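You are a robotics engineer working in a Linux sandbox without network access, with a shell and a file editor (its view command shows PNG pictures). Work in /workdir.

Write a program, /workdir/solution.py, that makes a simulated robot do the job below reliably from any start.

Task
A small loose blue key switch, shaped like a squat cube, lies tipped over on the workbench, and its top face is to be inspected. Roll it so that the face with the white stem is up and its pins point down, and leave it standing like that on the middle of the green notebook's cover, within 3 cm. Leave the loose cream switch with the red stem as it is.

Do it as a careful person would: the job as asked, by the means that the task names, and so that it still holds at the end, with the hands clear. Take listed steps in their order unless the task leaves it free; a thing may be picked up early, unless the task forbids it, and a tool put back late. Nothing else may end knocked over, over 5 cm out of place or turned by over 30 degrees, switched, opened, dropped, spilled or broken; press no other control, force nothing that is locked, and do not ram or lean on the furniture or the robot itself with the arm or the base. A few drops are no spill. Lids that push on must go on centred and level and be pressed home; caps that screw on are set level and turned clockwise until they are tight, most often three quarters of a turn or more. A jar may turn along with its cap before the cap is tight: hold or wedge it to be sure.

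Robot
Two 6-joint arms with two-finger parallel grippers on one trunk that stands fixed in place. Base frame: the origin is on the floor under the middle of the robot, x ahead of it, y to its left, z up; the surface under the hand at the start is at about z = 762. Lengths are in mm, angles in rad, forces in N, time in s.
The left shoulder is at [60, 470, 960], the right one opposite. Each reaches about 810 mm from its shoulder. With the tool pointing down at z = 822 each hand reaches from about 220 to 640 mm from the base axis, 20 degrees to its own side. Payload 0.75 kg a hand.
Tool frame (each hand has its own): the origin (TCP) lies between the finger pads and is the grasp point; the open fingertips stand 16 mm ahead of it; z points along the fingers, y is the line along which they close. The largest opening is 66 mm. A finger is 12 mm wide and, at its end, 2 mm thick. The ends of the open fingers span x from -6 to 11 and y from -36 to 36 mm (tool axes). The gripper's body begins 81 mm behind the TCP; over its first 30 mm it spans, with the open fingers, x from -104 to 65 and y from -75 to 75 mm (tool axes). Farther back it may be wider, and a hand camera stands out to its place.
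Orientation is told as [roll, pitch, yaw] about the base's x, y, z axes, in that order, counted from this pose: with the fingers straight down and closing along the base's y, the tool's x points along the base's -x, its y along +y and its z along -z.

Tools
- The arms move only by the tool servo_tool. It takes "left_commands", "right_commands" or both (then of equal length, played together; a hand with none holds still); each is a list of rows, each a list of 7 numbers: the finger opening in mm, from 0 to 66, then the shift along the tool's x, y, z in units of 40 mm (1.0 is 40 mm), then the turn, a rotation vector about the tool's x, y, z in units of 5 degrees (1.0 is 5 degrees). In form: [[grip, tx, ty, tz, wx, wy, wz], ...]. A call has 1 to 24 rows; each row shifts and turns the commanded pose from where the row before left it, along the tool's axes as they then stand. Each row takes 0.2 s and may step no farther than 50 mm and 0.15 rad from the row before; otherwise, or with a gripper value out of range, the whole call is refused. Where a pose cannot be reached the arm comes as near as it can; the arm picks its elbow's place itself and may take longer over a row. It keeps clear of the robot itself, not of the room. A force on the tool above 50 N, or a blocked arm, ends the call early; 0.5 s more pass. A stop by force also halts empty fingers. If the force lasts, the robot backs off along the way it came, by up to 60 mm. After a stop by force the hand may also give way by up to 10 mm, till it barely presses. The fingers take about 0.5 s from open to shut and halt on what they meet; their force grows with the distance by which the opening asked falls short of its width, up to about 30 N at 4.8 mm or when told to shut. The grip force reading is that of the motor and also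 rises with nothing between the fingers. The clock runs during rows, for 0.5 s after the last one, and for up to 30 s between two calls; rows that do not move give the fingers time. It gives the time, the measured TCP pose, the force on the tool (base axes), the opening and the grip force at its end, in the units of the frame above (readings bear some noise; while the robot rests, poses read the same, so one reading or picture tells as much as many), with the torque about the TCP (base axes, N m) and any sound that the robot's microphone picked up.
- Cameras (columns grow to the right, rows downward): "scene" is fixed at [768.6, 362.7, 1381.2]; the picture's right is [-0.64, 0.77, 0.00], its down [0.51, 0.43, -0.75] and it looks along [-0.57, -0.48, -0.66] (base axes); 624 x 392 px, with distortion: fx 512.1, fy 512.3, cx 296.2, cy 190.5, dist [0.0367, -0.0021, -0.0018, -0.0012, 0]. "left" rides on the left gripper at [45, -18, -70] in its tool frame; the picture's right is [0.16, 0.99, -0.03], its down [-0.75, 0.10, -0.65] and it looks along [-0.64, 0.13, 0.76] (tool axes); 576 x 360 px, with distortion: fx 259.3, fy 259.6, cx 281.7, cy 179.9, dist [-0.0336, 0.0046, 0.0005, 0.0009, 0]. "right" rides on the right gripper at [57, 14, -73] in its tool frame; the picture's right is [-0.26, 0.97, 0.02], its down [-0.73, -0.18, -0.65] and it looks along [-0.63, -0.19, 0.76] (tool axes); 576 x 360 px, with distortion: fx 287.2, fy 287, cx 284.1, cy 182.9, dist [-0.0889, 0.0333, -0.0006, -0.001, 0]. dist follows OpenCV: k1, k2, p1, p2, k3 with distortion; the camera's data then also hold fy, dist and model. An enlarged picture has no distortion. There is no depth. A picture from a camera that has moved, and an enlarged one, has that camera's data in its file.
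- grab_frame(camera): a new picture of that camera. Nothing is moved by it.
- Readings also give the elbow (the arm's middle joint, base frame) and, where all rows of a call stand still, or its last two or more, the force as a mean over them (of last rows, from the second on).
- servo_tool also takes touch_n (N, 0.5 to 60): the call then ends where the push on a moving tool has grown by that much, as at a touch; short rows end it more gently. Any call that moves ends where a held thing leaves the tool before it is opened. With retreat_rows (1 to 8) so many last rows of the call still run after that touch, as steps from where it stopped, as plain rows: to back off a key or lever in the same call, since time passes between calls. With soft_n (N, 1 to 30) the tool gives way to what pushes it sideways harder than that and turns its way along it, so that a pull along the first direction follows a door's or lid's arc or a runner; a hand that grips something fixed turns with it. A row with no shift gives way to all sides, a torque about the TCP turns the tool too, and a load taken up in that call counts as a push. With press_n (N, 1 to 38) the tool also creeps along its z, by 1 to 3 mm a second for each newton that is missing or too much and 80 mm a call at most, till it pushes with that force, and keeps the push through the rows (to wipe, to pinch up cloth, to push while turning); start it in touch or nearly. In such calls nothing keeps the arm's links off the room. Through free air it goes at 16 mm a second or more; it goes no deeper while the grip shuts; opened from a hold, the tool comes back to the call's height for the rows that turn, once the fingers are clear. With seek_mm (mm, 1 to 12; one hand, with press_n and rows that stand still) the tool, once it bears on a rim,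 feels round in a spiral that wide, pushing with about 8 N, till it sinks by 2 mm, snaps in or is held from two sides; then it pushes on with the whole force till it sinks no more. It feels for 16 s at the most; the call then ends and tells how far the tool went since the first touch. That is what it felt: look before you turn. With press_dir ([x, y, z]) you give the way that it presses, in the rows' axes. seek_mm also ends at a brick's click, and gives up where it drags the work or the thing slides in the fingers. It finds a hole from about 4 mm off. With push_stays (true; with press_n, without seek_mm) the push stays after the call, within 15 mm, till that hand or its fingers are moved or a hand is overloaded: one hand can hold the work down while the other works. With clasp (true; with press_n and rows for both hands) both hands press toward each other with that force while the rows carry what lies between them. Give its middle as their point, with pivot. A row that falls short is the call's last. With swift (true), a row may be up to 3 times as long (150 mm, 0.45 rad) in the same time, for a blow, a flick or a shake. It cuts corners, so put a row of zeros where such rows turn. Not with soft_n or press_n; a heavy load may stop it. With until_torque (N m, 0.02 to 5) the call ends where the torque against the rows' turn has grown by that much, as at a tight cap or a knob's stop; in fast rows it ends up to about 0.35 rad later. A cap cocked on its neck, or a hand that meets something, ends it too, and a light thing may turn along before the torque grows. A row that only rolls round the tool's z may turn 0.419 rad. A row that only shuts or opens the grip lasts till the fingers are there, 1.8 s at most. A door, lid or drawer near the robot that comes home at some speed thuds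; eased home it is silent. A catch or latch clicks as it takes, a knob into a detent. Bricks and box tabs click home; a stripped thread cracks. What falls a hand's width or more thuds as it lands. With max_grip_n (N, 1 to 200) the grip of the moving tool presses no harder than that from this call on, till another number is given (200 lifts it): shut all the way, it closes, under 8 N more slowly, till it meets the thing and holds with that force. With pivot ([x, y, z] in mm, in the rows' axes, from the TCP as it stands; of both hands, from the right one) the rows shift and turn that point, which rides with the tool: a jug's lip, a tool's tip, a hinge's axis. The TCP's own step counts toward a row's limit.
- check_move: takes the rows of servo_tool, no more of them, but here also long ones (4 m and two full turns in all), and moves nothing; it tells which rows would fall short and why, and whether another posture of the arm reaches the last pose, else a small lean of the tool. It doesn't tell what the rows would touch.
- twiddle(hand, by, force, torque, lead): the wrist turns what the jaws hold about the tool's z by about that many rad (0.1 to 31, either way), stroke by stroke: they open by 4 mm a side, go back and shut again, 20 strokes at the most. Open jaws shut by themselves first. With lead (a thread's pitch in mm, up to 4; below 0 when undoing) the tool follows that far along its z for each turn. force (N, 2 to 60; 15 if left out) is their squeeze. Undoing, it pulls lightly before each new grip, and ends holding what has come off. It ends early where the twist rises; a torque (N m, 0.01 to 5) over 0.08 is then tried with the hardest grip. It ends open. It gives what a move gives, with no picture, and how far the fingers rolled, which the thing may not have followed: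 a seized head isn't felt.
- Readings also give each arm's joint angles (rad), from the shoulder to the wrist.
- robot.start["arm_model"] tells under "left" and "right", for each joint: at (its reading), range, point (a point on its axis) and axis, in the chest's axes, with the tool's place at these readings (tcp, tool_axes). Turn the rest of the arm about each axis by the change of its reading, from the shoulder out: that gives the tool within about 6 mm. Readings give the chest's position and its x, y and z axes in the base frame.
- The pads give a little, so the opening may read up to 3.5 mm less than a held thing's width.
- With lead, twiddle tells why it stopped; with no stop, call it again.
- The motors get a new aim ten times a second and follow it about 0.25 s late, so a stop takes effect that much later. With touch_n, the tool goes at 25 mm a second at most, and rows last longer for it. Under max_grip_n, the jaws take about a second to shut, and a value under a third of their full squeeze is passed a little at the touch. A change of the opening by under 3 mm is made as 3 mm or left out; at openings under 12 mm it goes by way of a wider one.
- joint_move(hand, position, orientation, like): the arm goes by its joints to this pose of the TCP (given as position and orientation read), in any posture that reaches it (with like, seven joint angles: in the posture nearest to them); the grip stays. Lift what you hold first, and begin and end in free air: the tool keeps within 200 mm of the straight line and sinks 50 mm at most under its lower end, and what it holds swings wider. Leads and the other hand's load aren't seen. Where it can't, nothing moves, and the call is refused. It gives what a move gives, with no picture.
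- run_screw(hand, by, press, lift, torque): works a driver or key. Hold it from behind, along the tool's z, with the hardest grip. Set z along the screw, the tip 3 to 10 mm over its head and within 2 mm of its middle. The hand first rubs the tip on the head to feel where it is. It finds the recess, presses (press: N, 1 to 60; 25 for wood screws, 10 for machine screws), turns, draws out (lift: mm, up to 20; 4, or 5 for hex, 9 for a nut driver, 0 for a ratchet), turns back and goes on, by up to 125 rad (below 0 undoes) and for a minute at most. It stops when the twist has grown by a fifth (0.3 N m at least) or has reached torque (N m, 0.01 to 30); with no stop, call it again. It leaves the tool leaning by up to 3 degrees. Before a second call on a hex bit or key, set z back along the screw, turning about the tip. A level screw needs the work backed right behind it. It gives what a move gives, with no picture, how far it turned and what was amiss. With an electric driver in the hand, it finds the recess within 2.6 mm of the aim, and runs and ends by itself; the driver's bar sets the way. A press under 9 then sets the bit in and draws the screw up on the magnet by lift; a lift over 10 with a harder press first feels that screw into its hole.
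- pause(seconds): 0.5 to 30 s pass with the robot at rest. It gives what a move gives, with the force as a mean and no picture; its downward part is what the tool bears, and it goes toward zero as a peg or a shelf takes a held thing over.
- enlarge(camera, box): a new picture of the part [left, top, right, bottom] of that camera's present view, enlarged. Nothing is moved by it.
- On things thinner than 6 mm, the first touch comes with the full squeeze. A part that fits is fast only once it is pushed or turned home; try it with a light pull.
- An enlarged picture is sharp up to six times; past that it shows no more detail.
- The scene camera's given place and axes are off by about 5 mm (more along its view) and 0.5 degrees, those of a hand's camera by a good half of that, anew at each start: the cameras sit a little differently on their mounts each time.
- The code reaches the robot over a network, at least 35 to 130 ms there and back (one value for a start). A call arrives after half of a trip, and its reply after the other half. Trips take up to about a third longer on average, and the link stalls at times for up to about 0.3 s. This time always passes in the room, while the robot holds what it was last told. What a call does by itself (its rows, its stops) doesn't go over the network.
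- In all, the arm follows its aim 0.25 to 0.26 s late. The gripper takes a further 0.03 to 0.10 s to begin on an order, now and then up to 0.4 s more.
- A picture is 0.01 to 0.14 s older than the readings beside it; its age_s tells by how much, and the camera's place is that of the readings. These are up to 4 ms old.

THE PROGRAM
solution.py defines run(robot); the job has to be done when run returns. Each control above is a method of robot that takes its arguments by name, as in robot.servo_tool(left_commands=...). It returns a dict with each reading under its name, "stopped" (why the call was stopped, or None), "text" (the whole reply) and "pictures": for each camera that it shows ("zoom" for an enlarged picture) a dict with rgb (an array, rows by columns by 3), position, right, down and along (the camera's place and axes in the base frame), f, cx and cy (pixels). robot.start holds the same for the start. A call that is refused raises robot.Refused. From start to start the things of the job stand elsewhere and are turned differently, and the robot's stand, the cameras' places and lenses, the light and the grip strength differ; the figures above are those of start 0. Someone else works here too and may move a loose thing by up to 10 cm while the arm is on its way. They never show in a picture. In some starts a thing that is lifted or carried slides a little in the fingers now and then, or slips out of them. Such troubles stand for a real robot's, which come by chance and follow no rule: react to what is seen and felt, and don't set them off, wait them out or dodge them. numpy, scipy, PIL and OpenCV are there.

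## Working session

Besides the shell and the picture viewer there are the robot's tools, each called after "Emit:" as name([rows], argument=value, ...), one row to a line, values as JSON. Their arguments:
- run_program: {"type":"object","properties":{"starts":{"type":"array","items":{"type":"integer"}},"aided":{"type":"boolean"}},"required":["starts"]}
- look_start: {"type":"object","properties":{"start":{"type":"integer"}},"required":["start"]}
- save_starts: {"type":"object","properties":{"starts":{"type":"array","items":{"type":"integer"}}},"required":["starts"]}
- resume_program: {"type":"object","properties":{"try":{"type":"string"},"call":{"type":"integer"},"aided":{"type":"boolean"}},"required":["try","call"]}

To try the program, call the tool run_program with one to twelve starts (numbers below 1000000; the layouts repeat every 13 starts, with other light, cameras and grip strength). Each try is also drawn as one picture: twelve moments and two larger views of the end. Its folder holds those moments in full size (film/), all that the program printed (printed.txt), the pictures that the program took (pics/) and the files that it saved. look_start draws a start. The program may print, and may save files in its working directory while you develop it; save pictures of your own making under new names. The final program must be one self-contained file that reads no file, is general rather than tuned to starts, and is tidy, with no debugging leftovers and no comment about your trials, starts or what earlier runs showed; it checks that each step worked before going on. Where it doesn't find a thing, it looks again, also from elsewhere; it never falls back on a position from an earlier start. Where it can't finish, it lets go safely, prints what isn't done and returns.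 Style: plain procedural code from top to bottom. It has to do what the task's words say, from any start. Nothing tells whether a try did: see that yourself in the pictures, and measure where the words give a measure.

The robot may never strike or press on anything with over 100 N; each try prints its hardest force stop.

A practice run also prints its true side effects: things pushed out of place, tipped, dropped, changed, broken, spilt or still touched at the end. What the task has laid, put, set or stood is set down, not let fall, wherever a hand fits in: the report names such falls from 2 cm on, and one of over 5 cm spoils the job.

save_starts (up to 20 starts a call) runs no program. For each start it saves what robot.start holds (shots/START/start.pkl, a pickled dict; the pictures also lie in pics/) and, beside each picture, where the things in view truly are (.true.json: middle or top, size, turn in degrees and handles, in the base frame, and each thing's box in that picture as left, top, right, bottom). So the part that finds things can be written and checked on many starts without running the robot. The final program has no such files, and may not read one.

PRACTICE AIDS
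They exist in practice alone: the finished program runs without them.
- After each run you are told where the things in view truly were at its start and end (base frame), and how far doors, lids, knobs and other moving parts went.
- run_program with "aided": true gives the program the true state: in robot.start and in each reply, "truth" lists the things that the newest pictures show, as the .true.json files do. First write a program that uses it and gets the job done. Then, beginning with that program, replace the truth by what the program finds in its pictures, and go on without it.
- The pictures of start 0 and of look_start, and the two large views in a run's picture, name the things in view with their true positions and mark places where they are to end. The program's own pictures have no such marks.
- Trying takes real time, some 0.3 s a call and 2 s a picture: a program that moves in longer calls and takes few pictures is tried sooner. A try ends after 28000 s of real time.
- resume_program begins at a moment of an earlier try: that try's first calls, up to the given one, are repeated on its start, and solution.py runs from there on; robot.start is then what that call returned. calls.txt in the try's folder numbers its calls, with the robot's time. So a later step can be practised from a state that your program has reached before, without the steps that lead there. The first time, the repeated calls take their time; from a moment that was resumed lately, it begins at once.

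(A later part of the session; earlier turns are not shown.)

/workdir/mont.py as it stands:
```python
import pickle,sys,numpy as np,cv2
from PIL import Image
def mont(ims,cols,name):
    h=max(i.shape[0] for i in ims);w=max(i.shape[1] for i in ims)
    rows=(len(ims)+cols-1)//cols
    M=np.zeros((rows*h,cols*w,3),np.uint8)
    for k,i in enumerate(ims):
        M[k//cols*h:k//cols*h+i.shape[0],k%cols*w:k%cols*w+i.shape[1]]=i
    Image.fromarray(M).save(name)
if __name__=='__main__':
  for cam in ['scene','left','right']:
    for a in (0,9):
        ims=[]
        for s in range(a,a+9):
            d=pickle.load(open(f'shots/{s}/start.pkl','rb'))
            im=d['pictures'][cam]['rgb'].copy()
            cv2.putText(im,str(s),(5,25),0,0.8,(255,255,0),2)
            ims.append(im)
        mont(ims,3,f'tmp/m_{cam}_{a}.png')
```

```bash
cd /workdir && cat src/f_plan.py src/g_job.py src/y_inject.py src/z_debug.py
```

```text
# ---------------------------------------------------------------- planning

# The outermost points of the hand and its camera, from the fingertips in the tool's axes.
HAND_BODY = np.array([[x, y * side, z] for side in (1, -1) for x, y, z in
                      [(-106, 24, -108), (-116, 24, -133), (-24, 62, -96), (20, 62, -96), (64, 30, -82)]])
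DECK_EDGE = np.array([130.0, 0.0, -107.0])  # of the robot's own deck, from a shoulder, with a margin
MAX_LEAN = 30


def clear_posture(arm, tip, R, spare):
    """Joint angles for a pose at the bench in which the hand's body stays clear of bench and deck, or None."""
    body = tip + np.vstack([HAND_BODY, HAND_BODY - 30 * UP]) @ R.T
    in_deck = (body < arm["points"][1] + DECK_EDGE)[:, [0, 2]].all(1)
    return None if in_deck.any() or body[:, 2].min() < tip[2] + 30 else posture(arm, tip, R, spare)


def grasp_point(switch, R, clearance=1.0):
    """Where the fingertips go: a little past the switch's flange, and above what it rests on."""
    tip = switch["p"] + 2.9 * switch["R"][:, 2] + 4.4 * R[:, 2]
    lowest = tip[2] - np.abs(R[2, :2]) @ [FINGER_HALF_WIDTH, 9]
    return tip + UP * max(0, switch["p"][2] - foot_depth(switch["R"]) + clearance - lowest)


def upward(held):
    """What to turn upward, in the tool's axes, to right a switch held like this as far as the hand can lean."""
    up = held @ LANDING
    return rot(unit(np.cross(up, -UP) + 1e-9) * np.radians(max(0, angle(up, -UP) - MAX_LEAN))) @ up


def grasps(switch):
    """Ways to take the switch by two opposite sides: a cost, the tool's axes and the switch's axes in the hand."""
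    found = []
    for (column, awkward), sign in product(enumerate((0, 10, 400)), (1, -1)):
        closing = sign * switch["R"][:, column]
        if abs(closing[2]) > 0.65:
            continue
        awkward += 1000 * max(0, abs(closing[2]) - 0.3)
        if switch["R"][2, 2] < -0.95 and column == 0:  # rolled over the stem's long edge, it would fall back
            awkward += 60
        across = unit(np.cross(closing, -UP))
        for pitch in range(-MAX_LEAN, MAX_LEAN + 1, 6):
            square = rot(closing * np.radians(pitch)) @ np.column_stack([across, closing, np.cross(across, closing)])
            held = square.T @ switch["R"]
            later = angle(held @ LANDING, -UP)
            for lean in (0, 6, -6, 12, -12, 18, -18):
                R = rot(across * np.radians(lean)) @ square
                cost = (pitch ** 2 + min(later, 40) ** 2) / 30 + 4 * max(0, later - MAX_LEAN) + lean ** 2 / 3
                found.append((cost + awkward, R, held))
    return found


def placing(arm, spot, held, spare):
    """Tool axes for setting a switch held like this on a spot, with the arm at ease; or None."""
    options, now = [], tip_pose(arm)[1]
    upright = swing(now @ upward(held), UP) @ now
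    for yaw in np.radians(np.arange(0, 360, 15)):
        R = rot(UP * yaw) @ upright
        q = clear_posture(arm, spot + 3 * UP, R, spare)
        if q is not None:
            options.append((0.5 * (yaw > 0) + 0.5 * q[5] ** 2 + abs(q[3]) + 3 * max(0, 1.2 - q[2]), R))
    return min(options, key=lambda option: option[0])[1] if options else None


def destinations(world, arm, switch):
    """Costs and spots to take the switch to: the cover's middle, then stopovers for a new grip or the other hand."""
    goal = world["cover"]["p"]
    if is_overturned(switch["R"]):  # one roll cannot right it
        spots = sorted(world["free"] + goal, key=lambda spot: apart(spot, switch["p"]) + 0.3 * apart(spot, goal))
        return [(0.2 * apart(spot, switch["p"]), spot) for spot in spots[:4] + spots[4:64:6]]
    finisher = min((world[name]["points"][1] for name in HANDS), key=lambda shoulder: apart(shoulder, goal))
    spots = [(world["stopover_cost"] + 0.05 * apart(spot, goal) + max(0, apart(spot, finisher) - 520) ** 2 / 400
              + max(0, apart(spot, arm["points"][1]) - 550) ** 2 / 400, spot)
             for spot in world["free"] + goal if apart(spot, switch["p"]) > 30]
    spots.sort(key=lambda spot: spot[0])
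    nearly = goal + 9 * unit((arm["points"][1] - goal) * [1, 1, 0])
    return [(0, goal), (35, nearly)] + spots[:4] + spots[4:64:6]


def overlap_with_cover(cover, switch, R):
    """How far the open fingers would reach over the notebook when they take a switch that lies beside it."""
    if cover_margin(cover, switch["p"]) > 0:
        return 0
    fingers = grasp_point(switch, R) + np.array(list(product((-5, 5), (-17, 17), (0, -10)))) @ R.T
    return max(0, cover_margin(cover, fingers).max())


def plan(world, switch, arms):
    """Which of these arms is to take the switch, and with which tool axes; (None, None) if none can."""
    options = []
    for arm in arms:
        spots = destinations(world, arm, switch)
        for cost, R, held in grasps(switch):
            q = clear_posture(arm, grasp_point(switch, R), R, 0.4)
            if q is not None:
                cost += 4 * abs(q[5] - arm["q"][5]) + 100 * max(0, 1.0 - q[2])
                cost += 40 * sum(R[:, 1] @ other[:, 1] > 0.8 for other in world["failed_grips"]) ** 2
                cost += 30 * overlap_with_cover(world["cover"], switch, R)
                options += [(cost + extra, arm, R, held, spot) for extra, spot in spots]
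    for cost, arm, R, held, spot in sorted(options, key=lambda option: option[0])[:2000]:
        if placing(arm, spot, held, 1.0) is not None:
            note('plan', arm['name'], 'cost', cost, 'pitch/lean', np.degrees(np.arcsin(R[2, :2])), 'to', spot - world['cover']['p'])
            return arm, R
    return None, None


# ---------------------------------------------------------------- searching

CRUISE_HEIGHT = 200  # of the fingertips over the bench, clear of what stands on it


def overhead(world, arm, place):
    """An upright pose high over a place, drawn in to easy reach."""
    shoulder = arm["points"][1] * [1, 1, 0]
    out = place * [1, 1, 0] - shoulder
    tip = shoulder + unit(out) * np.clip(np.linalg.norm(out), 210, 470) + (world["bench"] + CRUISE_HEIGHT) * UP
    return tip, rot(UP * np.arctan2(out[1], out[0])) @ FINGERS_DOWN


def park(robot, world, arm):
    """Takes a hand up and aside, out of the other arm's way and the scene camera's sight. True if it is there."""
    eye, shoulder, options = robot.start["pictures"]["scene"]["position"], arm["points"][1], []
    watched = [world["last_seen"]] + ([world["cover"]["p"]] if world["cover"] else [])
    for bearing in np.radians([0, 35, 70]) * np.sign(shoulder[1]):
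        tip, R = overhead(world, arm, shoulder + rot(UP * bearing)[:, 0])
        sights = tip + np.vstack([HAND_BODY, [0, 0, 0], [0, 0, -230]]) @ R.T - eye
        hidden = eye + sights * (world["bench"] - eye[2]) / np.minimum(sights[:, 2:], -1)
        options.append((min(220, *(apart(a, b) for a in hidden for b in watched)), tip, R))
    _, tip, R = max(options, key=lambda option: option[0])
    for _ in range(3):
        at = tip_pose(arm)[0]
        if np.linalg.norm(at - tip) < 30:
            return True
        if at[2] < tip[2] - 30:
            move(robot, arm, *overhead(world, arm, at))
        move(robot, arm, tip, R, pace=35)
    return False


def viewpoints(robot, world):
    """Brings one camera after another to bear on the bench and yields its name, the scene camera first."""
    parked = [park(robot, world, world[name]) for name in HANDS]
    yield "scene"
    for name in sorted(HANDS, key=lambda name: apart(world[name]["points"][1], world["last_seen"])):
        arm = world[name]
        shoulder, inward = arm["points"][1], -np.sign(arm["points"][1, 1])
        places = [world["last_seen"] - 110 * unit((world["last_seen"] - shoulder) * [1, 1, 0])]
        places += [shoulder + reach * rot(UP * inward * np.radians(bearing))[:, 0]
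                   for bearing, reach in ((60, 400), (35, 430), (45, 250), (10, 250))]
        for place in places:
            if all(parked) and move(robot, arm, *overhead(world, arm, place)):
                yield name
        parked.append(park(robot, world, arm))


def likely_places(robot, world, camera, pic):
    """Yields places worth a closer look: where the switch was last, then blue spots, then those in enlargements."""
    z, near = world["bench"] + 10, world["last_seen"]
    if world["handled"]:
        yield near
    yield from (place for _, place in blue_spots(pic, z)[:4])
    if camera == "scene":
        tiles = [np.array([x, y, z]) for x in (300, 470, 640) for y in range(-540, 541, 180)]
        for tile in [near] + sorted(tiles, key=lambda tile: apart(tile, near)):
            closer = close_picture(robot, world, camera, tile, 220)
            yield from (place for _, place in (blue_spots(closer, z)[:2] if closer else []))


def find_switch(robot, world, camera, pic):
    """The loose blue switch, wherever this camera shows it; or None."""
    found = []
    for place in likely_places(robot, world, camera, pic):
        switch = look(robot, world, camera, place, span=100)
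        signs = sum([switch["alone"], switch["score"] > GOOD_FIT, not is_overturned(switch["R"])]) if switch else 0
        if signs > 1:
            return switch
        if signs and (switch["alone"] and switch["score"] > 0.52 or not is_overturned(switch["R"])):
            found.append(switch)
    return max(found, key=lambda switch: switch["score"], default=None)


def survey(robot, world):
    """Looks for the cover and the switch with the hands clear, and returns the switch if it finds both."""
    switch = cover = None
    for camera in viewpoints(robot, world):
        pic = wide_picture(robot, world, camera)
        seen = None if cover else fit_cover(pic, world["bench"] + COVER_HEIGHT)
        if seen and seen["share"] > 0.45 and seen["doubt"] < 12:
            cover = world["cover"] = dict(seen, pic=pic)
            world["free"] = free_places(pic, world["bench"], cover) - cover["p"]
        switch = switch or find_switch(robot, world, camera, pic)
        if switch and cover:
            if switch["camera"] == "scene":
                sight = switch["p"] - switch["eye"]
                high, low = (switch["eye"] + sight * (z + foot_depth(switch["R"]) - switch["eye"][2]) / sight[2]
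                             for z in (cover["p"][2], world["bench"]))
                switch["p"] = high if cover_margin(cover, high) > 0 else low
            world["last_seen"] = switch["p"]
            note('survey', switch['camera'], switch['p'], 'tilt', angle(switch['R'][:, 2], UP), 'score', switch['score'], 'cover', cover['p'], cover['share'], cover['doubt'])
            return switch
    return None


# ---------------------------------------------------------------- the job

OPENING = 30
GRIP_FORCE = 12
CARRY_HEIGHT = 36  # of the fingertips over the bench
ROLL_MARGIN = 12  # more room after a wide roll, which shifts the hand's true height against its reading
LAST_GAP = 0.9  # left under the switch as the fingers open: pressed down, it would spring over
NEAR_ENOUGH = 18
ROUNDS = 12


def is_done(world, switch):
    return angle(switch["R"][:, 2], UP) < 12 and apart(switch["p"], world["cover"]["p"]) < NEAR_ENOUGH


def align_scene(world, far, near):
    """Corrects the bench's height and the scene camera's place by a near view of the switch seen from afar."""
    cover = world["cover"]
    miss = near["p"] - far["eye"]
    miss -= unit(far["p"] - far["eye"]) * (unit(far["p"] - far["eye"]) @ miss)
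    unmoved = far["camera"] == "scene" and np.linalg.norm(miss) < 35
    on_cover = cover_margin(cover, (far if unmoved else near)["p"]) > 0
    world["bench"] = np.clip(near["p"][2] - foot_depth(near["R"]) - COVER_HEIGHT * on_cover, BENCH_Z - 22, BENCH_Z + 22)
    pic, pixel = cover["pic"], project(cover["pic"], cover["p"])
    if unmoved:
        world["scene_shift"] = world["scene_shift"] + miss
        pic = dict(pic, position=pic["position"] + miss)
    cover["p"] = on_level(pic, pixel, world["bench"] + COVER_HEIGHT)
    note('align', miss, 'bench', world['bench'], 'cover', cover['p'])


def approach(robot, world, arm, far, R):
    """Brings a hand over the switch. Returns the switch from close by and tool axes for the grip, or None."""
    arm["grip"], switch = OPENING, far
    move(robot, arm, *overhead(world, arm, far["p"]), pace=35)
    for standoff, span in ((75, 130), (35, CLOSE_SPAN)):
        if not move(robot, arm, switch["p"] - standoff * R[:, 2], R):
            return None
        switch = look_at_rest(robot, world, arm, switch["p"], far["R"] if is_overturned(far["R"]) else None, span)
        R = switch and plan(world, switch, [arm])[1]
        if R is None:
            return None
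        note('near', switch['p'], 'tilt', angle(switch['R'][:, 2], UP), 'yaw', np.degrees(np.arctan2(switch['R'][1, 0], switch['R'][0, 0])), 'score', switch['score'], 'skew', np.degrees(rotvec(arm['skew'])))
    align_scene(world, far, switch)
    world["last_seen"], world["handled"] = switch["p"], True
    return switch, R


def is_holding(arm):
    return 8 < arm["width"] < 21


def look_in_hand(robot, world, arm, hold):
    """The switch's pose against the fingertips, in the tool's axes; None if it is not between them."""
    if not is_holding(arm):
        note('empty', arm['width'])
        return None
    tip, R = tip_pose(arm)
    if angle(hold["R"][:, 2], -UP) > 75:  # it is only to be rolled part of the way
        return hold
    switch = look(robot, world, arm["name"], tip + R @ hold["p"], R @ hold["R"], resting=False)
    if not switch:
        note('held unseen', arm['width'])
        return hold
    note('held', (switch['p'] - tip) @ R, 'up', 57.3 * (switch['R'][2] - LANDING)[:2], 'w', arm['width'], 'score', switch['score'], 'view', angle(switch["eye"] - switch["p"], switch["R"][:, 2]))
    seen = {"p": (switch["p"] - tip) @ R, "R": R.T @ switch["R"]}
    if seen_edge_on(switch) and angle(seen["R"][:, 2], hold["R"][:, 2]) < 9:
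        seen["R"] = hold["R"]
    return seen if np.linalg.norm(seen["p"]) < 18 else None


def take(robot, world, arm, switch, R):
    """Homes in on the switch by sight and grips it. Returns its pose in the hand, or None."""
    grip_axes, standoffs = switch["R"].T @ R, [30, 14, 6, 0]
    clearance = 2.0 if is_overturned(switch["R"]) else 1.0
    for attempt in range(10):
        R, standoff = switch["R"] @ grip_axes, standoffs[0]
        if not move(robot, arm, grasp_point(switch, R, clearance) - standoff * R[:, 2], R, pace=8):
            return None
        if standoff == 0:
            settle(robot, arm)
        seen = look_at_rest(robot, world, arm, switch["p"], switch["R"])
        if not seen or apart(seen["p"], switch["p"]) > 8 + standoff / 2:
            return None
        if angle(seen["R"][:, 2], switch["R"][:, 2]) > 12:
            return None
        switch, (tip, R) = seen, tip_pose(arm)
        miss = np.abs((grasp_point(switch, R, clearance) - tip) @ R)
        note('take', standoff, 'miss', (grasp_point(switch, R, clearance) - tip) @ R, 'skew', np.degrees(rotvec(arm['skew']))[:2], 'p', switch['p'])
        if standoff == 0 and (miss < np.array([1.2, 1.8, 0.7]) + 0.2 * attempt).all():
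            set_grip(robot, arm, 0, max_grip_n=GRIP_FORCE)
            return look_in_hand(robot, world, arm, {"p": (switch["p"] - tip) @ R, "R": R.T @ switch["R"]})
        if standoff > 20 or standoff > 0 and miss[1] < 4:
            standoffs.pop(0)
        if standoff == 0:  # a fingertip may have met the ground
            clearance = min(3.0, clearance + 0.7)
    return None


def follow_cover(robot, world):
    """Looks whether the notebook still lies where it did, and notes its new place if it does not."""
    cover = world["cover"]
    seen = fit_cover(wide_picture(robot, world, "scene"), cover["p"][2])
    note('cover', seen and (seen['p'] - cover['p'], round(float(seen['share']), 2), float(seen['doubt'])))
    if seen and seen["share"] > 0.15 and apart(seen["p"], cover["p"]) > seen["doubt"] + 10:
        cover.update(seen)


def carry(robot, world, arm, switch, hold, margin):
    """Lifts the switch a little, rolls it and brings it over its next spot. Returns spot and hold, or None if lost."""
    tip, R = tip_pose(arm)
    height = max(world["bench"] + CARRY_HEIGHT, tip[2] + 15 + margin)
    move(robot, arm, tip + R[:, 2] * (height - tip[2]) / R[2, 2], R, pace=10)
    for _ in range(5):
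        hold = look_in_hand(robot, world, arm, hold)
        if not hold:
            return None
        follow_cover(robot, world)
        options = ((spot, placing(arm, spot, hold["R"], spare))
                   for (_, spot), spare in product(destinations(world, arm, switch), (0.9, 0.4)))
        spot, R = next((option for option in options if option[1] is not None), (None, None))
        if spot is None:
            break
        above, (tip, now) = np.append((spot - R @ hold["p"])[:2], height), tip_pose(arm)
        if apart(above, tip) < 10 and np.linalg.norm(rotvec(R @ now.T)) < 0.1:
            return spot, hold
        note('carry', spot, 'pitch/lean', np.degrees(np.arcsin(R[2, :2])))
        move(robot, arm, above, R, pace=20)
    tip = tip_pose(arm)[0]
    return np.append(tip[:2], world["bench"] + COVER_HEIGHT * (cover_margin(world["cover"], tip) > -15)), hold


def landing_pose(arm, spot, hold):
    """The fingertips' pose at which the held switch just touches a spot."""
    R = tip_pose(arm)[1]
    R = swing(R @ upward(hold["R"]), UP) @ R
    tip = spot + foot_depth(R @ hold["R"]) * UP - R @ hold["p"]
    return tip + UP * max(0, spot[2] + np.abs(R[2, :2]) @ [FINGER_HALF_WIDTH, 9] - tip[2]), R


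def sight_cover(robot, world, arm):
    """The cover's middle as the hand's camera shows it, or None. The level cover shows how the hand truly leans."""
    seen = trace_cover(wide_picture(robot, world, arm["name"]), world["cover"])
    if not seen:
        return None
    fix = swing(seen["R"][:, 2], UP)
    arm["skew"] = fix @ arm["skew"]
    world["cover"].update(p=arm["p"] + fix @ (seen["p"] - arm["p"]), R=fix @ seen["R"])
    return world["cover"]["p"] + world["cover_rise"] * UP


def lower(robot, arm, tip, R, heights):
    """Steps down through these heights over tip. Returns where the hand was borne up, or None if it stayed free."""
    trail = []
    for height in heights:
        if not is_holding(arm):
            break
        if not move(robot, arm, tip + height * UP, R, learn=0) and is_holding(arm):
            play(robot, arm, [(arm["aim"][0] - 2 * UP, arm["aim"][1])])
        trail.append((tip_pose(arm)[0][2], arm["support"]))
        zs, forces = np.transpose(trail)
        note('lower', height, tip_pose(arm)[0] - tip, arm['support'])
        if len(trail) > 2 and zs[-3] - zs[-1] < 1.2 and forces[-1] - forces[:-1][-4:].min() > 1.5:
            return tip_pose(arm)[0]
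    return None


def set_down(robot, world, arm, spot, hold, margin):
    """Sets the switch on a spot and lets go without pressing on it. Returns the switch as it then rests, or None."""
    on_middle, sighted = apart(spot, world["cover"]["p"]) < NEAR_ENOUGH and not margin, None
    for height in (12, 6):
        middle = sight_cover(robot, world, arm) if on_middle else None
        if middle is not None:
            sighted, toward = middle, unit((arm["points"][1] - middle) * [1, 1, 0])
            spots = [middle + short * toward for short in range(0, 50, 4)]
            spot = next((at for at in spots if posture(arm, *landing_pose(arm, at, hold), 0.3) is not None), spot)
        tip, R = landing_pose(arm, spot, hold)
        move(robot, arm, tip + (12 + margin if sighted is None else height) * UP, R, pace=8)
        hold = look_in_hand(robot, world, arm, hold)
        if not hold:
            return None
    tip, R = landing_pose(arm, spot, hold)
    heights = np.arange(10.5 + margin, -25, -1.5) if sighted is None else LAST_GAP + np.array([3, 1.5, 0])
    touch = lower(robot, arm, tip, R, heights)
    if touch is not None:
        tip, R = touch, tip_pose(arm)[1]
        move(robot, arm, tip + 4 * UP, R)
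        lower(robot, arm, tip, R, LAST_GAP + np.array([1.2, 0]))
    if tip_pose(arm)[0][2] > tip[2] + LAST_GAP + 0.8:
        lower(robot, arm, tip, R, [LAST_GAP - 0.7])
    if not is_holding(arm):
        return None
    settle(robot, arm)
    note('release', tip_pose(arm)[0] - tip, 'up', 57.3 * ((tip_pose(arm)[1] @ hold['R'])[2] - LANDING)[:2], 'skew', np.degrees(rotvec(arm['skew']))[:2])
    set_grip(robot, arm, OPENING)
    tip, R = tip_pose(arm)
    move(robot, arm, tip - 18 * R[:, 2], R, pace=6)
    switch = look_at_rest(robot, world, arm, tip + R @ hold["p"], R @ hold["R"])
    if switch and sighted is not None:
        world["cover_rise"] += 0.7 * np.clip(switch["p"][2] - foot_depth(switch["R"]) - sighted[2], -5, 5)
    note('RESULT', 'middle' if on_middle else 'stopover', switch and (round(angle(switch['R'][:, 2], UP)), switch['p'] - foot_depth(switch['R']) * UP - spot), 'skew', np.degrees(rotvec(arm['skew']))[:2])
    return switch


def withdraw(robot, arm):
    """Opens the fingers and draws them back along themselves."""
    if arm["grip"] < OPENING:
        set_grip(robot, arm, OPENING)
    tip, R = tip_pose(arm)
    if not move(robot, arm, tip - 40 * R[:, 2], R, pace=10):
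        play(robot, arm, [(arm["p"] - back * R[:, 2], arm["R"]) for back in range(10, 80, 10)])


def handle(robot, world, far):
    """Takes the switch and sets it down once. True if the hand's camera then shows the job done."""
    arm, R = plan(world, far, [world[name] for name in HANDS])
    if not arm or not all(park(robot, world, world[name]) for name in HANDS if name != arm["name"]):
        return False
    switch, R = approach(robot, world, arm, far, R) or (None, R)
    hold = switch and not is_done(world, switch) and take(robot, world, arm, switch, R)
    world["failed_grips"] = [] if hold else world["failed_grips"] + [R]
    if hold:
        margin = ROLL_MARGIN * is_overturned(switch["R"])
        arrival = carry(robot, world, arm, switch, hold, margin)
        switch = arrival and set_down(robot, world, arm, *arrival, margin)
        world["last_seen"] = switch["p"] if switch else np.append(tip_pose(arm)[0][:2], world["bench"] + 12)
    withdraw(robot, arm)
    return bool(switch) and is_done(world, switch)


def work(robot, world):
    """Looks and acts in turn until two separate looks show the job done. Returns the outcome in words."""
    confirmations = misses = 0
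    for rounds_left in range(ROUNDS, -1, -1):
        switch = survey(robot, world)
        if confirmations > 1 or confirmations and switch and is_done(world, switch):
            return "The blue switch stands, stem up, on the middle of the notebook's cover."
        misses = 0 if switch else misses + 1
        if misses > 1:
            return "Not done: the blue switch or the green notebook cannot be found."
        if switch and rounds_left:
            confirmations = confirmations + 1 if handle(robot, world, switch) else 0
            world["stopover_cost"] += 60
    return "Not done: the blue switch does not stand on the middle of the notebook's cover."


def run(robot):
    scene = robot.start["pictures"]["scene"]
    world = {"bench": BENCH_Z, "cover": fit_cover(scene, BENCH_Z + COVER_HEIGHT), "cover_rise": 0.5,
             "scene_shift": np.zeros(3), "last_seen": on_level(scene, np.array([scene["cx"], scene["cy"]]), BENCH_Z),
             "handled": False, "stopover_cost": 40, "failed_grips": []}
    for name in HANDS:
        world[name] = new_arm(robot.start, name)
        calibrate_mount(world[name], robot.start["pictures"][name])
    outcome = work(robot, world)
    for name in HANDS:
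        park(robot, world, world[name])
    print(outcome)

# practice only: let go once during the first carry, and make that call end in a stop, to exercise the recovery
_move=move; _carry=carry; INJ={'in':False,'n':0,'done':False}
def carry(*a):
    INJ['in']=True
    try: return _carry(*a)
    finally: INJ['in']=False
def move(robot,arm,tip,R,pace=25.0,learn=0.5):
    if INJ['in'] and not INJ['done'] and pace==20:
        INJ['done']=True
        rng=np.random.default_rng(int(abs(robot.start['pictures']['scene']['position'][0])*100))
        at,now=tip_pose(arm); k=rng.uniform(0.2,0.95)
        _move(robot,arm,at+k*(tip-at),rot(k*rotvec(R@now.T))@now,pace)
        arm['grip']=30; a=arm['aim']; d=unit(tip-at)
        play(robot,arm,[(a[0]+d*15*i,a[1]) for i in (1,2,3)])
        set_grip(robot,arm,0)
        a=arm['aim']; ok=play(robot,arm,[(a[0]-d*10*i,a[1]) for i in (1,2,3)],touch_n=0.5)
        note('INJECT STOPPED' if not ok else 'INJECT',tip_pose(arm)[0])
        return False
    return _move(robot,arm,tip,R,pace,learn)

import pickle, time as _time, traceback as _tb
np.set_printoptions(precision=1,suppress=True,linewidth=200)
PICS=[]; LOG=[]; FITS=[]; _run=run; _fit=fit_switch; NOTES=[]
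def note(*a): NOTES.append(f'[{len(LOG)}] '+' '.join(f'{x:.2f}' if isinstance(x,(float,np.floating)) else str(x) for x in a))
def fit_switch(pic,place,R=None,*a,**k):
    f=_fit(pic,place,R,*a,**k); FITS.append((len(LOG),pic,place,R,f and dict(f))); return f
class _Spy:
    def __init__(s,r): s.r=r; s.start=r.start; s.Refused=r.Refused
    def __getattr__(s,n):
        def call(**k):
            out=getattr(s.r,n)(**k); LOG.append((n,k,out))
            if out.get('stopped'): note('STOPPED',out['stopped'])
            return out
        return call
def run(robot):
    t=_time.time()
    try: _run(_Spy(robot))
    finally:
        pickle.dump((LOG,FITS,robot.start),open('log.pkl','wb')); pickle.dump(PICS,open("wide.pkl","wb")); open("notes.txt","w").write('\n'.join(NOTES)+f'\nreal {_time.time()-t:.0f}\n')
```

```bash
cd /workdir && ls runs | tail -20; cat runs/017_start310/notes.txt | grep -v "trace\|\] cover\|short" | cut -c1-190 | head -150
```

```text
014_start204
014_start205
014_start206
014_start207
014_start208
014_start209
014_start210
014_start211
015_start205
015_start301
015_start302
015_start305
015_start310
015_start311
016_start10
016_start2
017_start302
017_start305
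017_start310
017_start311
[4] survey scene [401.1 -32.4 767. ] tilt 26.83 score 0.67 cover [ 468. -299.  775.] 0.93 1.00
[4] plan right cost 13.81 pitch/lean [-12.    0.1] to [0. 0. 0.]
[8] plan right cost 8.43 pitch/lean [-12.   0.] to [0. 0. 0.]
[8] near [393.7 -24.9 761.4] tilt 27.00 yaw 31.28 score 0.85 skew [ 0.3 -1.1  0. ]
[10] plan right cost 8.37 pitch/lean [-12.   0.] to [0. 0. 0.]
[10] near [393.8 -24.9 761.6] tilt 27.00 yaw 31.24 score 0.87 skew [ 0.7 -1.2 -0. ]
[10] align [-2.3  6.2  2.5] bench 756.55 cover [ 461.4 -294.3  769.6]
[12] take 30 miss [ 1.1  0.5 30.4] skew [ 0.7 -1.1] p [393.9 -25.2 761.6]
[14] take 14 miss [-0.2  0.1 14.5] skew [ 0.9 -1.2] p [393.9 -25.4 761.6]
[16] take 6 miss [0.8 1.8 8.3] skew [ 0.5 -1.1] p [394.  -25.5 761.3]
[19] take 0 miss [-0.4  1.5  0.7] skew [ 0.3 -1.6] p [394.  -25.3 761.3]
[21] held [-0.9 -0.2 -1.1] up [-2.7 21.1] w 14.20 score 0.85 view 17.17
[23] held [-0.9 -0.3 -1. ] up [-3.2 20.6] w 14.20 score 0.84 view 17.42
[24] carry [ 461.4 -294.3  769.6] pitch/lean [10.2 -3.2]
[28] STOPPED stopped in row 1 (right hand): the force on the tool changed by as much as was asked; the commanded pose now lies on the row's line, as far along as the tool got
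[28] INJECT STOPPED [ 441.2 -227.8  794.7]
[28] empty 0.00
[34] survey scene [ 422.5 -187.6  764.7] tilt 180.00 score 0.63 cover [ 462.  -294.   769.6] 0.95 0.00
[34] plan right cost 616.64 pitch/lean [30.  0.] to [-22.  54.   0.]
[38] plan right cost 658.93 pitch/lean [30.  0.] to [-22.  54.   0.]
[38] near [ 425.2 -188.4  762.8] tilt 180.00 yaw -60.08 score 0.70 skew [ 0.3 -1.6  0. ]
[40] plan right cost 679.08 pitch/lean [30.  0.] to [-22.  54.   0.]
[40] near [ 424.4 -189.4  763.8] tilt 180.00 yaw -60.25 score 0.72 skew [ 0.3 -1.6  0. ]
[40] align [ 1.8 -1.9 -1. ] bench 755.64 cover [ 463.9 -295.8  768.6]
[42] take 30 miss [ 1.4 -1.  30.4] skew [ 0.3 -1.6] p [ 424.1 -189.5  764. ]
[44] take 14 miss [-0.3 -0.6 14.2] skew [ 0.3 -1.6] p [ 423.9 -189.9  763.9]
[46] take 6 miss [ 0.  -2.  13.3] skew [ 0.3 -1.6] p [ 423.9 -189.1  763.6]
[49] take 0 miss [ 0.1 -5.  13.5] skew [ 0.3 -1.6] p [ 423.5 -186.5  763.4]
[52] take 0 miss [ 0.5 -6.4 13. ] skew [ 0.3 -1.6] p [ 422.8 -183.4  763.3]
[55] take 0 miss [ 0.3 -7.5 12.7] skew [ 0.3 -1.6] p [ 422.  -178.3  763.3]
[58] take 0 miss [-1.1 -3.9 11.7] skew [ 0.3 -1.6] p [ 419.4 -172.5  763.5]
[61] take 0 miss [-1.2 -5.8 11.9] skew [ 0.3 -1.6] p [ 418.3 -166.   763. ]
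[64] take 0 miss [-1.1 -6.9 11.9] skew [ 0.3 -1.6] p [ 417.8 -162.8  763.1]
[67] take 0 miss [-1.1 -7.2 11.9] skew [ 0.3 -1.6] p [ 417.1 -160.3  763. ]
[72] survey scene [ 417.8 -159.6  763.8] tilt 180.00 score 0.60 cover [ 450.  -268.   768.6] 0.95 0.00
[72] plan right cost 580.97 pitch/lean [-30.  -0.] to [10. 68.  0.]
[77] plan right cost 569.61 pitch/lean [-30.  -0.] to [-30. 168. -13.]
[77] near [ 414.8 -137.7  755.9] tilt 180.00 yaw -75.46 score 0.48 skew [ 0.3 -1.6  0. ]
[79] plan right cost 570.24 pitch/lean [-30.  -0.] to [-70. 148. -13.]
[79] near [ 415.  -141.1  758. ] tilt 180.00 yaw -75.52 score 0.49 skew [ 0.3 -1.6  0. ]
[79] align [ 0.5 18.6 -0.5] bench 749.85 cover [ 447.5 -250.2  762.9]
[81] take 30 miss [ 1.2  0.7 27.2] skew [ 0.3 -1.6] p [ 414.8 -143.9  759. ]
[88] survey scene [ 415.  -141.1  758. ] tilt 180.00 score 0.61 cover [ 446.7 -250.7  762.9] 0.96 1.00
[88] plan right cost 618.98 pitch/lean [30. -0.] to [-26.7  50.7   0. ]
[92] plan right cost 610.37 pitch/lean [30.  0.] to [-26.7  50.7   0. ]
[92] near [ 418.7 -159.3  764. ] tilt 180.00 yaw -76.38 score 0.72 skew [ 0.3 -1.6  0. ]
[94] plan right cost 610.11 pitch/lean [30.  0.] to [-26.7  50.7   0. ]
[94] near [ 417.9 -159.9  763.7] tilt 180.00 yaw -76.39 score 0.71 skew [ 0.3 -1.6  0. ]
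[94] align [ -0.4 -18.8   0.4] bench 755.58 cover [ 449.3 -268.7  768.6]
[96] take 30 miss [ 1.6 -0.1 27.8] skew [ 0.3 -1.6] p [ 417.4 -160.2  763.8]
[98] take 14 miss [ 0.1  0.7 14. ] skew [ 0.3 -1.6] p [ 417.3 -160.1  763.8]
[100] take 6 miss [-0.4 -3.6 13.7] skew [ 0.3 -1.6] p [ 417.1 -157.4  763.3]
[103] take 0 miss [-0.5 -7.3 13.8] skew [ 0.3 -1.6] p [ 416.7 -151.7  763. ]
[106] take 0 miss [-0.1 -7.9 13. ] skew [ 0.3 -1.6] p [ 416.5 -148.8  763.1]
[109] take 0 miss [ 0.1 -7.7 12.7] skew [ 0.3 -1.6] p [ 415.2 -142.7  763.4]
[112] take 0 miss [ 0.  -7.6 12.7] skew [ 0.3 -1.6] p [ 414.2 -138.5  763. ]
[125] survey scene [ 414.9 -128.5  765.8] tilt 128.22 score 0.62 cover [ 442.  -239.   768.6] 0.95 1.00
[125] plan right cost 665.49 pitch/lean [-16.   27.2] to [-22.  59.   0.]
[129] plan right cost 659.22 pitch/lean [30.  0.] to [-22.  59.   0.]
[129] near [ 410.  -126.4  762.6] tilt 180.00 yaw -169.24 score 0.49 skew [ 0.3 -1.6  0. ]
[131] plan right cost 656.97 pitch/lean [30. -0.] to [-22.  59.   0.]
[131] near [ 409.7 -128.9  762.3] tilt 180.00 yaw -170.73 score 0.63 skew [ 0.3 -1.6  0. ]
[131] align [-2.2 -0.6  1.3] bench 754.19 cover [ 438.2 -239.9  767.2]
[133] take 30 miss [-3.2 -1.4 39.2] skew [ 0.3 -1.6] p [ 411.7 -130.1  753.1]
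[135] take 14 miss [ 1.6 -3.7  9.8] skew [ 0.3 -1.6] p [ 412.3 -129.5  753.5]
[137] take 6 miss [ 2.1 -3.4  9.8] skew [ 0.3 -1.6] p [ 412.2 -129.9  753.9]
[140] take 0 miss [ 1.2 -3.6  9.5] skew [ 0.3 -1.6] p [ 412.1 -129.   753.5]
[143] take 0 miss [ 1.5 -3.4  8.8] skew [ 0.3 -1.6] p [ 412.1 -129.2  753.5]
[146] take 0 miss [ 1.6 -3.3  8.6] skew [ 0.3 -1.6] p [ 412.3 -129.2  753.5]
[149] take 0 miss [ 1.6 -2.6  8.4] skew [ 0.3 -1.6] p [ 412.  -129.   753.4]
[150] STOPPED stopped in row 4 (right hand): the force on the tool passed its limit at 50 N (the readings are from after the stop); the commanded pose is now the measured one
[155] survey scene [ 411.9 -130.4  765.2] tilt 113.06 score 0.61 cover [ 438.  -240.   767.2] 0.95 0.00
[155] plan right cost 949.38 pitch/lean [ 0.  23.7] to [-18.  60.   0.]
[160] survey scene [ 408.9 -129.9  762.3] tilt 180.00 score 0.60 cover [ 438.  -240.   767.2] 0.95 0.00
[160] plan right cost 737.68 pitch/lean [30. -0.] to [-18.  60.   0.]
[164] plan right cost 732.33 pitch/lean [30.  0.] to [-18.  60.   0.]
[164] near [ 413.2 -129.5  764.7] tilt 180.00 yaw -80.16 score 0.69 skew [ 0.3 -1.6  0. ]
[166] plan right cost 732.26 pitch/lean [30.  0.] to [-18.  60.   0.]
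[166] near [ 412.7 -129.8  764.4] tilt 180.00 yaw -80.42 score 0.69 skew [ 0.3 -1.6  0. ]
[166] align [ 1.8  0.2 -1.1] bench 756.24 cover [ 441.7 -239.4  769.2]
[168] take 30 miss [ 1.2 -0.7 31.4] skew [ 0.3 -1.6] p [ 412.6 -129.5  763.5]
[170] take 14 miss [ 4.5  0.2 16.5] skew [ 0.3 -1.6] p [ 412.5 -126.   763.7]
[172] take 6 miss [ 4.6 -3.8 16.4] skew [ 0.3 -1.6] p [ 412.6 -116.9  763.2]
[180] survey scene [ 412.1 -105.3  764.4] tilt 180.00 score 0.60 cover [ 447.  -214.   769.2] 0.95 1.00
[180] plan right cost 788.40 pitch/lean [-29.3 -12. ] to [-27.  54.   0.]
[190] survey scene [ 412.2 -105.3  764.4] tilt 180.00 score 0.60 cover [ 447.  -214.   769.2] 0.95 1.00
[190] plan right cost 896.75 pitch/lean [-30.   0.] to [-27.  54.   0.]
[194] plan right cost 940.63 pitch/lean [-30.   0.] to [-27.  54.   0.]
[194] near [ 413.6 -106.7  764.3] tilt 180.00 yaw -81.75 score 0.69 skew [ 0.3 -1.6  0. ]
[196] plan right cost 951.77 pitch/lean [-30.   0.] to [-27.  54.   0.]
[196] near [ 413.1 -107.2  763.8] tilt 180.00 yaw -81.72 score 0.68 skew [ 0.3 -1.6  0. ]
[196] align [ 0.9 -1.8 -0.7] bench 755.62 cover [ 448.  -215.8  768.6]
[198] take 30 miss [-0.9  2.  29. ] skew [ 0.3 -1.6] p [ 413.  -107.1  763.6]
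[200] take 14 miss [-0.8  1.3 13.5] skew [ 0.3 -1.6] p [ 412.8 -107.1  763.5]
[202] take 6 miss [ 3.6 -0.5 11. ] skew [ 0.3 -1.6] p [ 413.5 -105.6  763.3]
[205] take 0 miss [ 8.3 -0.4  8.9] skew [ 0.3 -1.6] p [ 414.4 -103.5  762.7]
[208] take 0 miss [ 8.8 -0.8  7.8] skew [ 0.3 -1.6] p [ 414.1 -103.5  762.6]
[211] take 0 miss [ 9.2 -0.7  7.1] skew [ 0.3 -1.6] p [ 414.2 -102.3  762.6]
[214] take 0 miss [10.  -0.7  6.8] skew [ 0.3 -1.6] p [ 414.4 -100.9  762.6]
[217] take 0 miss [10.3 -0.8  6.5] skew [ 0.3 -1.6] p [ 414.1 -101.   762.7]
[220] take 0 miss [10.4 -1.   6.1] skew [ 0.3 -1.6] p [ 413.7 -100.9  762.9]
[223] take 0 miss [10.5 -0.9  5.9] skew [ 0.3 -1.6] p [ 413.6 -100.8  763.1]
[228] survey scene [ 416.5 -101.1  766.6] tilt 113.70 score 0.61 cover [ 456.  -209.   768.6] 0.94 1.00
[228] plan right cost 1099.93 pitch/lean [ -0.  -29.7] to [-36.  49.   0.]
[232] plan right cost 849.72 pitch/lean [30. -0.] to [-56. 169. -13.]
[232] near [413.1 -99.1 759.8] tilt 180.00 yaw 5.63 score 0.55 skew [ 0.3 -1.6  0. ]
[234] plan right cost 823.41 pitch/lean [30. -0.] to [-56. 169. -13.]
[234] near [413.4 -98.5 751.3] tilt 180.00 yaw 5.70 score 0.60 skew [ 0.3 -1.6  0. ]
[234] align [ 4.6  1.7 -2.7] bench 743.12 cover [ 455.1 -207.9  756.1]
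[236] take 30 miss [ 3.7 -6.4 25.2] skew [ 0.3 -1.6] p [413.2 -95.2 753.7]
[238] take 14 miss [-3.  -5.9 17.5] skew [ 0.3 -1.6] p [414.3 -88.2 757. ]
[240] take 14 miss [-6.3 -5.8 19.4] skew [ 0.3 -1.6] p [414.8 -84.6 753. ]
[242] take 14 miss [-5.8 -3.7 13. ] skew [ 0.3 -1.6] p [414.7 -81.9 759.4]
[250] survey scene [418.4 -72.8 754.1] tilt 112.46 score 0.60 cover [ 473.3 -182.   756.1] 0.96 1.00
[250] plan left cost 1071.12 pitch/lean [ 5.3 28.5] to [-73.3 162.  -13. ]
[254] plan left cost 690.23 pitch/lean [29.3 12. ] to [-73.3 182.  -13. ]
[254] near [410.3 -80.5 762. ] tilt 180.00 yaw -4.70 score 0.60 skew [0. 0. 0.]
[256] plan left cost 688.10 pitch/lean [29.3 12. ] to [-73.3 182.  -13. ]
[256] near [409.3 -80.4 761.7] tilt 180.00 yaw -5.12 score 0.63 skew [0. 0. 0.]
[256] align [-10.4  -7.4   5.6] bench 753.55 cover [ 465.6 -189.2  766.5]
[258] take 30 miss [ 0.7  0.  29.8] skew [0. 0.] p [409.  -79.9 761.8]
[260] take 14 miss [ 1.2 -0.3 18.2] skew [0. 0.] p [410.  -81.2 757.7]
[267] survey scene [408.1 -80.1 761.7] tilt 180.00 score 0.62 cover [ 467.  -192.   766.5] 0.96 1.00
[267] plan right cost 879.41 pitch/lean [-30.  -0.] to [-27. 152. -13.]
[271] plan right cost 724.45 pitch/lean [-30.   0.] to [-27. 152. -13.]
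[271] near [417.5 -74.8 764.9] tilt 180.00 yaw -86.66 score 0.62 skew [ 0.3 -1.6  0. ]
[273] plan right cost 742.62 pitch/lean [-30.  -0.] to [-27. 152. -13.]
[273] near [427.  -75.  758.5] tilt 180.00 yaw -86.94 score 0.56 skew [ 0.3 -1.6  0. ]
[273] align [15.4  5.7 -8.9] bench 750.33 cover [ 485.5 -186.   763.3]
[275] take 30 miss [-3.5  8.2 14.5] skew [ 0.3 -1.6] p [419.3 -71.2 763.1]
[277] take 14 miss [ 1.2  7.9 11.4] skew [ 0.3 -1.6] p [419.2 -65.9 763.3]
[279] take 14 miss [ 2.1  7.3 11.3] skew [ 0.3 -1.6] p [419.5 -62.  763.3]
[281] take 14 miss [ 1.9  7.1 11.6] skew [ 0.3 -1.6] p [419.7 -58.  763.4]
[283] take 14 miss [ 1.2  6.8 11.6] skew [ 0.3 -1.6] p [419.5 -53.  763.3]
[285] take 14 miss [ 0.6  6.7 12.3] skew [ 0.3 -1.6] p [419.7 -47.4 763.4]
[287] take 14 miss [-0.2  6.7 12.8] skew [ 0.3 -1.6] p [419.  -40.6 763.5]
[289] take 14 miss [-1.   6.3 13.2] skew [ 0.3 -1.6] p [419.  -35.3 763.5]
[291] take 14 miss [-1.5  5.8 13.4] skew [ 0.3 -1.6] p [418.9 -28.4 763.5]
[293] take 14 miss [-1.7  5.2 13.7] skew [ 0.3 -1.6] p [419.5 -22.7 763.8]
[312] survey scene [432.2 -21.6 760.6] tilt 126.92 score 0.60 cover [ 488.  -140.   763.3] 0.95 0.00
real 463
```

```bash
cd /workdir && cat runs/017_start305/notes.txt | grep -v "trace\|\] cover\|short\|near\|align\|take [136]" | cut -c1-170 | sed -n 10,110p
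```

```text
[28] INJECT STOPPED [ 425.2 -352.8  799.5]
[28] empty 0.00
[35] survey scene [ 458.3 -314.3  768.5] tilt 180.00 score 0.63 cover [ 406.  -438.   773.3] 0.97 0.00
[35] plan right cost 574.39 pitch/lean [30. -0.] to [ 94. 138. -13.]
[39] plan right cost 572.16 pitch/lean [30.  0.] to [ 94. 138. -13.]
[41] plan right cost 571.92 pitch/lean [30.  0.] to [ 94. 138. -13.]
[50] take 0 miss [-0.5 -1.7 -0.4] skew [-2.6 -0.5] p [ 455.9 -318.7  764. ]
[53] carry [ 495.8 -306.1  756.6] pitch/lean [-29.5  -4.9]
[59] lower 22.50 [-0.8 -0.7 21.1] 6.00
[60] lower 21.00 [-1.4 -1.  19.1] 4.40
[61] lower 19.50 [ 0.1  0.3 18.7] 4.90
[62] lower 18.00 [-0.2  0.4 18.2] 4.60
[63] lower 16.50 [-1.5  0.4 15.6] 6.80
[64] lower 15.00 [-1.2  1.1 14.2] 6.40
[65] lower 13.50 [-0.1  0.1 12.7] 6.60
[66] lower 12.00 [ 0.4  1.6 12. ] 5.60
[67] lower 10.50 [-1.  -0.5  9.2] 4.40
[68] lower 9.00 [-0.5  0.6  8.7] 5.20
[69] lower 7.50 [0.1 0.1 7.9] 6.40
[70] lower 6.00 [ 0.9 -0.   5.9] 6.70
[71] lower 4.50 [1.4 0.2 4.9] 6.30
[72] lower 3.00 [-0.9  0.9  2.6] 5.70
[73] lower 1.50 [-0.2  2.   2.3] 7.70
[74] lower 0.00 [0.  2.1 2.3] 9.30
[76] lower 2.10 [-0.8  1.3  1.9] 5.10
[77] lower 0.90 [-1.3  0.1 -0.1] 5.80
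[78] release [-1.3  0.2 -0.1] up [46.6 -0.1] skew [-2.6 -0.5]
[81] RESULT stopover (116, array([-1. ,  2. ,  0.4])) skew [-2.6 -0.5]
[86] survey scene [ 488.  -298.3  764.7] tilt 116.05 score 0.67 cover [ 402.  -444.   769.6] 0.97 0.00
[86] plan right cost 319.35 pitch/lean [30. -0.] to [ 58. 184. -13.]
[90] plan right cost 325.06 pitch/lean [30.  0.] to [ 58. 184. -13.]
[92] plan right cost 325.36 pitch/lean [30.  0.] to [ 58. 184. -13.]
[101] take 0 miss [0.2 0.  1.4] skew [-2.6 -0.5] p [ 493.6 -294.4  767.1]
[104] take 0 miss [0.4 0.2 0.7] skew [-2.6 -0.5] p [ 493.7 -294.5  766.9]
[107] carry [ 525.1 -335.4  758.5] pitch/lean [-29.9  -2.5]
[112] lower 22.50 [-1.1  0.  21.8] 5.90
[113] lower 21.00 [-0.3  0.1 20.7] 5.50
[114] lower 19.50 [ 0.8  1.9 19.9] 5.00
[115] lower 18.00 [-0.   1.2 18.5] 4.20
[116] lower 16.50 [ 0.6 -1.2 16.9] 5.20
[117] lower 15.00 [-1.  -0.2 12.9] 5.50
[118] lower 13.50 [-1.5  2.1 12.5] 3.90
[119] lower 12.00 [-0.1  1.1 11.4] 4.40
[120] lower 10.50 [-1.  -0.5  9.5] 6.20
[121] lower 9.00 [-0.6 -0.8  8.3] 4.60
[122] lower 7.50 [-1.3 -0.4  7.3] 3.60
[123] lower 6.00 [-0.6  0.5  5.9] 5.60
[124] lower 4.50 [-1.2  1.3  4.1] 5.40
[125] lower 3.00 [-0.7  0.3  3.1] 5.60
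[126] lower 1.50 [ 0.2 -0.3  0.5] 4.90
[127] lower 0.00 [-0.6 -0.6 -0.3] 5.30
[128] lower -1.50 [-0.4  0.  -1.3] 6.70
[129] lower -3.00 [ 0.   0.1 -1.4] 7.50
[131] lower 2.10 [-1.  -0.6  2.4] 7.00
[132] lower 0.90 [1.2 1.5 2. ] 5.60
[133] lower 0.20 [0.  1.8 0.4] 4.30
[134] release [-1.   1.8  0.1] up [45.2 -2.7] skew [-2.6 -0.5]
[137] RESULT stopover (180, array([16.5, -4.2, -1.7])) skew [-2.6 -0.5]
[142] survey scene [ 539.6 -331.   766.6] tilt 180.00 score 0.65 cover [ 407.3 -439.3  771.5] 0.96 1.00
[142] plan right cost 597.82 pitch/lean [-30.   0.] to [ 92.7 139.3 -13. ]
[146] plan right cost 593.77 pitch/lean [-30.  -0.] to [ 92.7 139.3 -13. ]
[148] plan right cost 593.75 pitch/lean [-30.  -0.] to [ 92.7 139.3 -13. ]
[157] take 0 miss [ 0.1  0.1 -0.2] skew [-2.6 -0.5] p [ 541.7 -338.9  765.6]
[160] carry [ 501.2 -310.5  755.7] pitch/lean [29.5 -5.1]
[165] lower 22.50 [ 1.2 -0.4 23.2] 2.50
[166] lower 21.00 [-1.5 -1.  20.9] 3.60
[167] lower 19.50 [-0.1 -1.3 19.9] 4.70
[168] lower 18.00 [-0.3 -1.5 17.9] 4.80
[169] lower 16.50 [-1.2 -1.1 16.1] 4.90
[170] lower 15.00 [-2.2 -0.8 15.4] -7.90
[171] lower 13.50 [-0.4 -1.1 14.5] 5.10
[172] lower 12.00 [-0.7 -1.3 11.9] 4.90
[173] lower 10.50 [-1.4 -0.6 10.4] 4.10
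[174] lower 9.00 [0.1 0.4 8.8] 4.20
[175] lower 7.50 [-2.6 -0.9  5.3] 2.70
[176] lower 6.00 [-0.6 -0.2  6.1] 4.90
[177] lower 4.50 [-0.3 -1.5  5.3] 5.30
[179] lower 2.10 [-0.5 -1.   1.4] 4.00
[180] lower 0.90 [-1.1 -1.4  1. ] 3.40
[181] release [-1.5 -1.9  1.4] up [-52.1   0.4] skew [-2.6 -0.5]
[184] RESULT stopover (180, array([ -0.3, -19.9,   0.6])) skew [-2.6 -0.5]
[189] survey scene [ 505.1 -338.9  763.9] tilt 180.00 score 0.65 cover [ 408.  -450.   768.7] 0.97 0.00
[189] plan right cost 576.34 pitch/lean [30.  0.] to [152. 110. -13.]
[193] plan right cost 571.96 pitch/lean [30.  0.] to [ 52. 150. -13.]
[195] plan right cost 572.00 pitch/lean [30.  0.] to [ 52. 150. -13.]
[204] take 0 miss [-0.2 -0.4 -0.4] skew [-2.6 -0.5] p [ 500.5 -330.9  763.5]
[207] carry [ 434.4 -392.   769.1] pitch/lean [-29.6  -4.7]
[213] lower 22.50 [-0.6 -0.5 22.9] 3.70
[214] lower 21.00 [ 2.4  2.8 22.1] 5.90
[215] lower 19.50 [-1.7 -0.5 19.3] 5.00
[216] lower 18.00 [ 1.4  0.9 19.2] 4.50
[217] lower 16.50 [-0.7  0.3 16.6] 4.90
[218] lower 15.00 [-0.4 -0.6 16.2] 4.20
[219] lower 13.50 [ 1.6  1.1 14.5] 5.50
[220] lower 12.00 [-2.7 -1.6 11.4] 3.90
[221] lower 10.50 [ 0.2  0.7 11. ] 5.20
[222] lower 9.00 [ 0.7  0.2 10.8] 4.30
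[223] lower 7.50 [0.5 1.9 7.9] 5.20
[224] lower 6.00 [-0.5  0.1  6.8] 4.10
[225] lower 4.50 [-1.3  1.8  4.4] 6.20
[226] lower 3.00 [-0.5 -0.4  3.7] 4.30
```

```bash
cd /workdir && cat rise.py show.py truth.py | head -90; diff <(cat src/[a-g]_*.py) runs/015_start205/solution.py | grep -c '^[<>]'
```

```text
import pickle,glob,sys,numpy as np
for d in sys.argv[1:]:
    LOG,FITS,st=pickle.load(open(d+'/log.pkl','rb'))
    rows=[]
    for i,(n,k,o) in enumerate([(0,0,st)]+LOG):
        T=o.get('truth') or []
        T=T.get('things',T) if isinstance(T,dict) else T
        for t in T:
            if t.get('name')=='spare low key switch' and (not rows or rows[-1][1]!=t['centre']): rows.append((i,t['centre'],t['tilt'],t['foot_top_z']))
    z=[r[1][2] for r in rows]
    print(d[9:],'max rise',max(z)-z[0],'over end',max(z)-z[-1],'foot:',' '.join(f'{r[0]}:{r[3][0]-rows[0][3][0]:.0f}' for r in rows)[:230])
import pickle,sys,glob,numpy as np,lib as V,cv2
from mont import mont
def overlay(pic,place,f,size,txt):
    p=place if f is None else f['p']
    c=V.project(pic,p); k=size/(36*pic['f']/((p-pic['position'])@pic['along']))
    M=np.array([[k,0,size/2-k*c[0]],[0,k,size/2-k*c[1]]])
    im=cv2.warpAffine(pic['rgb'],M,(size,size),flags=cv2.INTER_CUBIC)
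    if f is not None:
        pts,_,_,tr=V.edge_matches(pic,V.colour_maps(pic),p,f['R'],0.4)[:4]
        for u,t in zip(V.project(pic,pts),tr):
            u=M[:,:2]@u+M[:,2]; cv2.circle(im,(int(round(u[0])),int(round(u[1]))),0,(0,255,0) if t>.5 else (255,0,0),-1)
        R=f['R']; txt+=f" {f['score']:.2f} t{V.angle(R[:,2],V.UP):.0f} y{np.degrees(np.arctan2(R[1,0],R[0,0])):.0f}"
    cv2.rectangle(im,(0,0),(size,14),(0,0,0),-1); cv2.putText(im,txt,(2,11),0,0.38,(255,255,0),1)
    return im
if __name__=='__main__':
    ims=[]
    for d in sys.argv[1:]:
        d,*rng=d.split(':'); lo,hi=map(int,rng) if rng else (0,9999)
        LOG,FITS,st=pickle.load(open(d+'/log.pkl','rb'))
        ims+=[overlay(pic,place,f,200,str(n)) for n,pic,place,R,f in FITS if lo<=n<=hi]
    mont(ims,8,'tmp/a.png')
import json,pickle,sys,glob,numpy as np
def things(s):
    out=[]
    for c in ['scene','left','right']:
        for t in json.load(open(f'shots/{s}/pics/000_{c}.true.json'))['things']:
            m=[o for o in out if o['name']==t['name'] and o['centre']==t['centre']]
            if not m: t['boxes']={}; out.append(t); m=[t]
            if 'box' in t: m[0]['boxes'][c]=t['box']
    return out
def get(s):
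    T=things(s)
    sw=([t for t in T if t['name']=='spare low key switch']+[dict(centre=[0,0,0],size=0,yaw=0,tilt=0,foot_top_z=0,boxes={})])[0]
    st=([t for t in T if t['name']=='key stem' and np.linalg.norm(np.array(t['centre'])-sw['centre'])<15]+[{'axis':None,'centre':None}])[0]
    nb=[t for t in T if t['name']=='notebook'][0]
    cr=[t for t in T if t['name']=='spare key switch']
    return sw,st,nb,(cr[0] if cr else None)
def starts(): return sorted(int(p.split('/')[1]) for p in glob.glob('shots/*'))
if __name__=='__main__':
  for s in starts():
    sw,st,nb,cr=get(s)
    print(s,s%13,sw['centre'],sw['size'],sw['yaw'],sw['tilt'],sw['foot_top_z'],'ax',st['axis'],'|nb',nb['centre'],nb['size'],nb['yaw'],nb['foot_top_z'],'|cr',cr and cr['centre'],cr and cr['tilt'],list(sw['boxes']))
211
```

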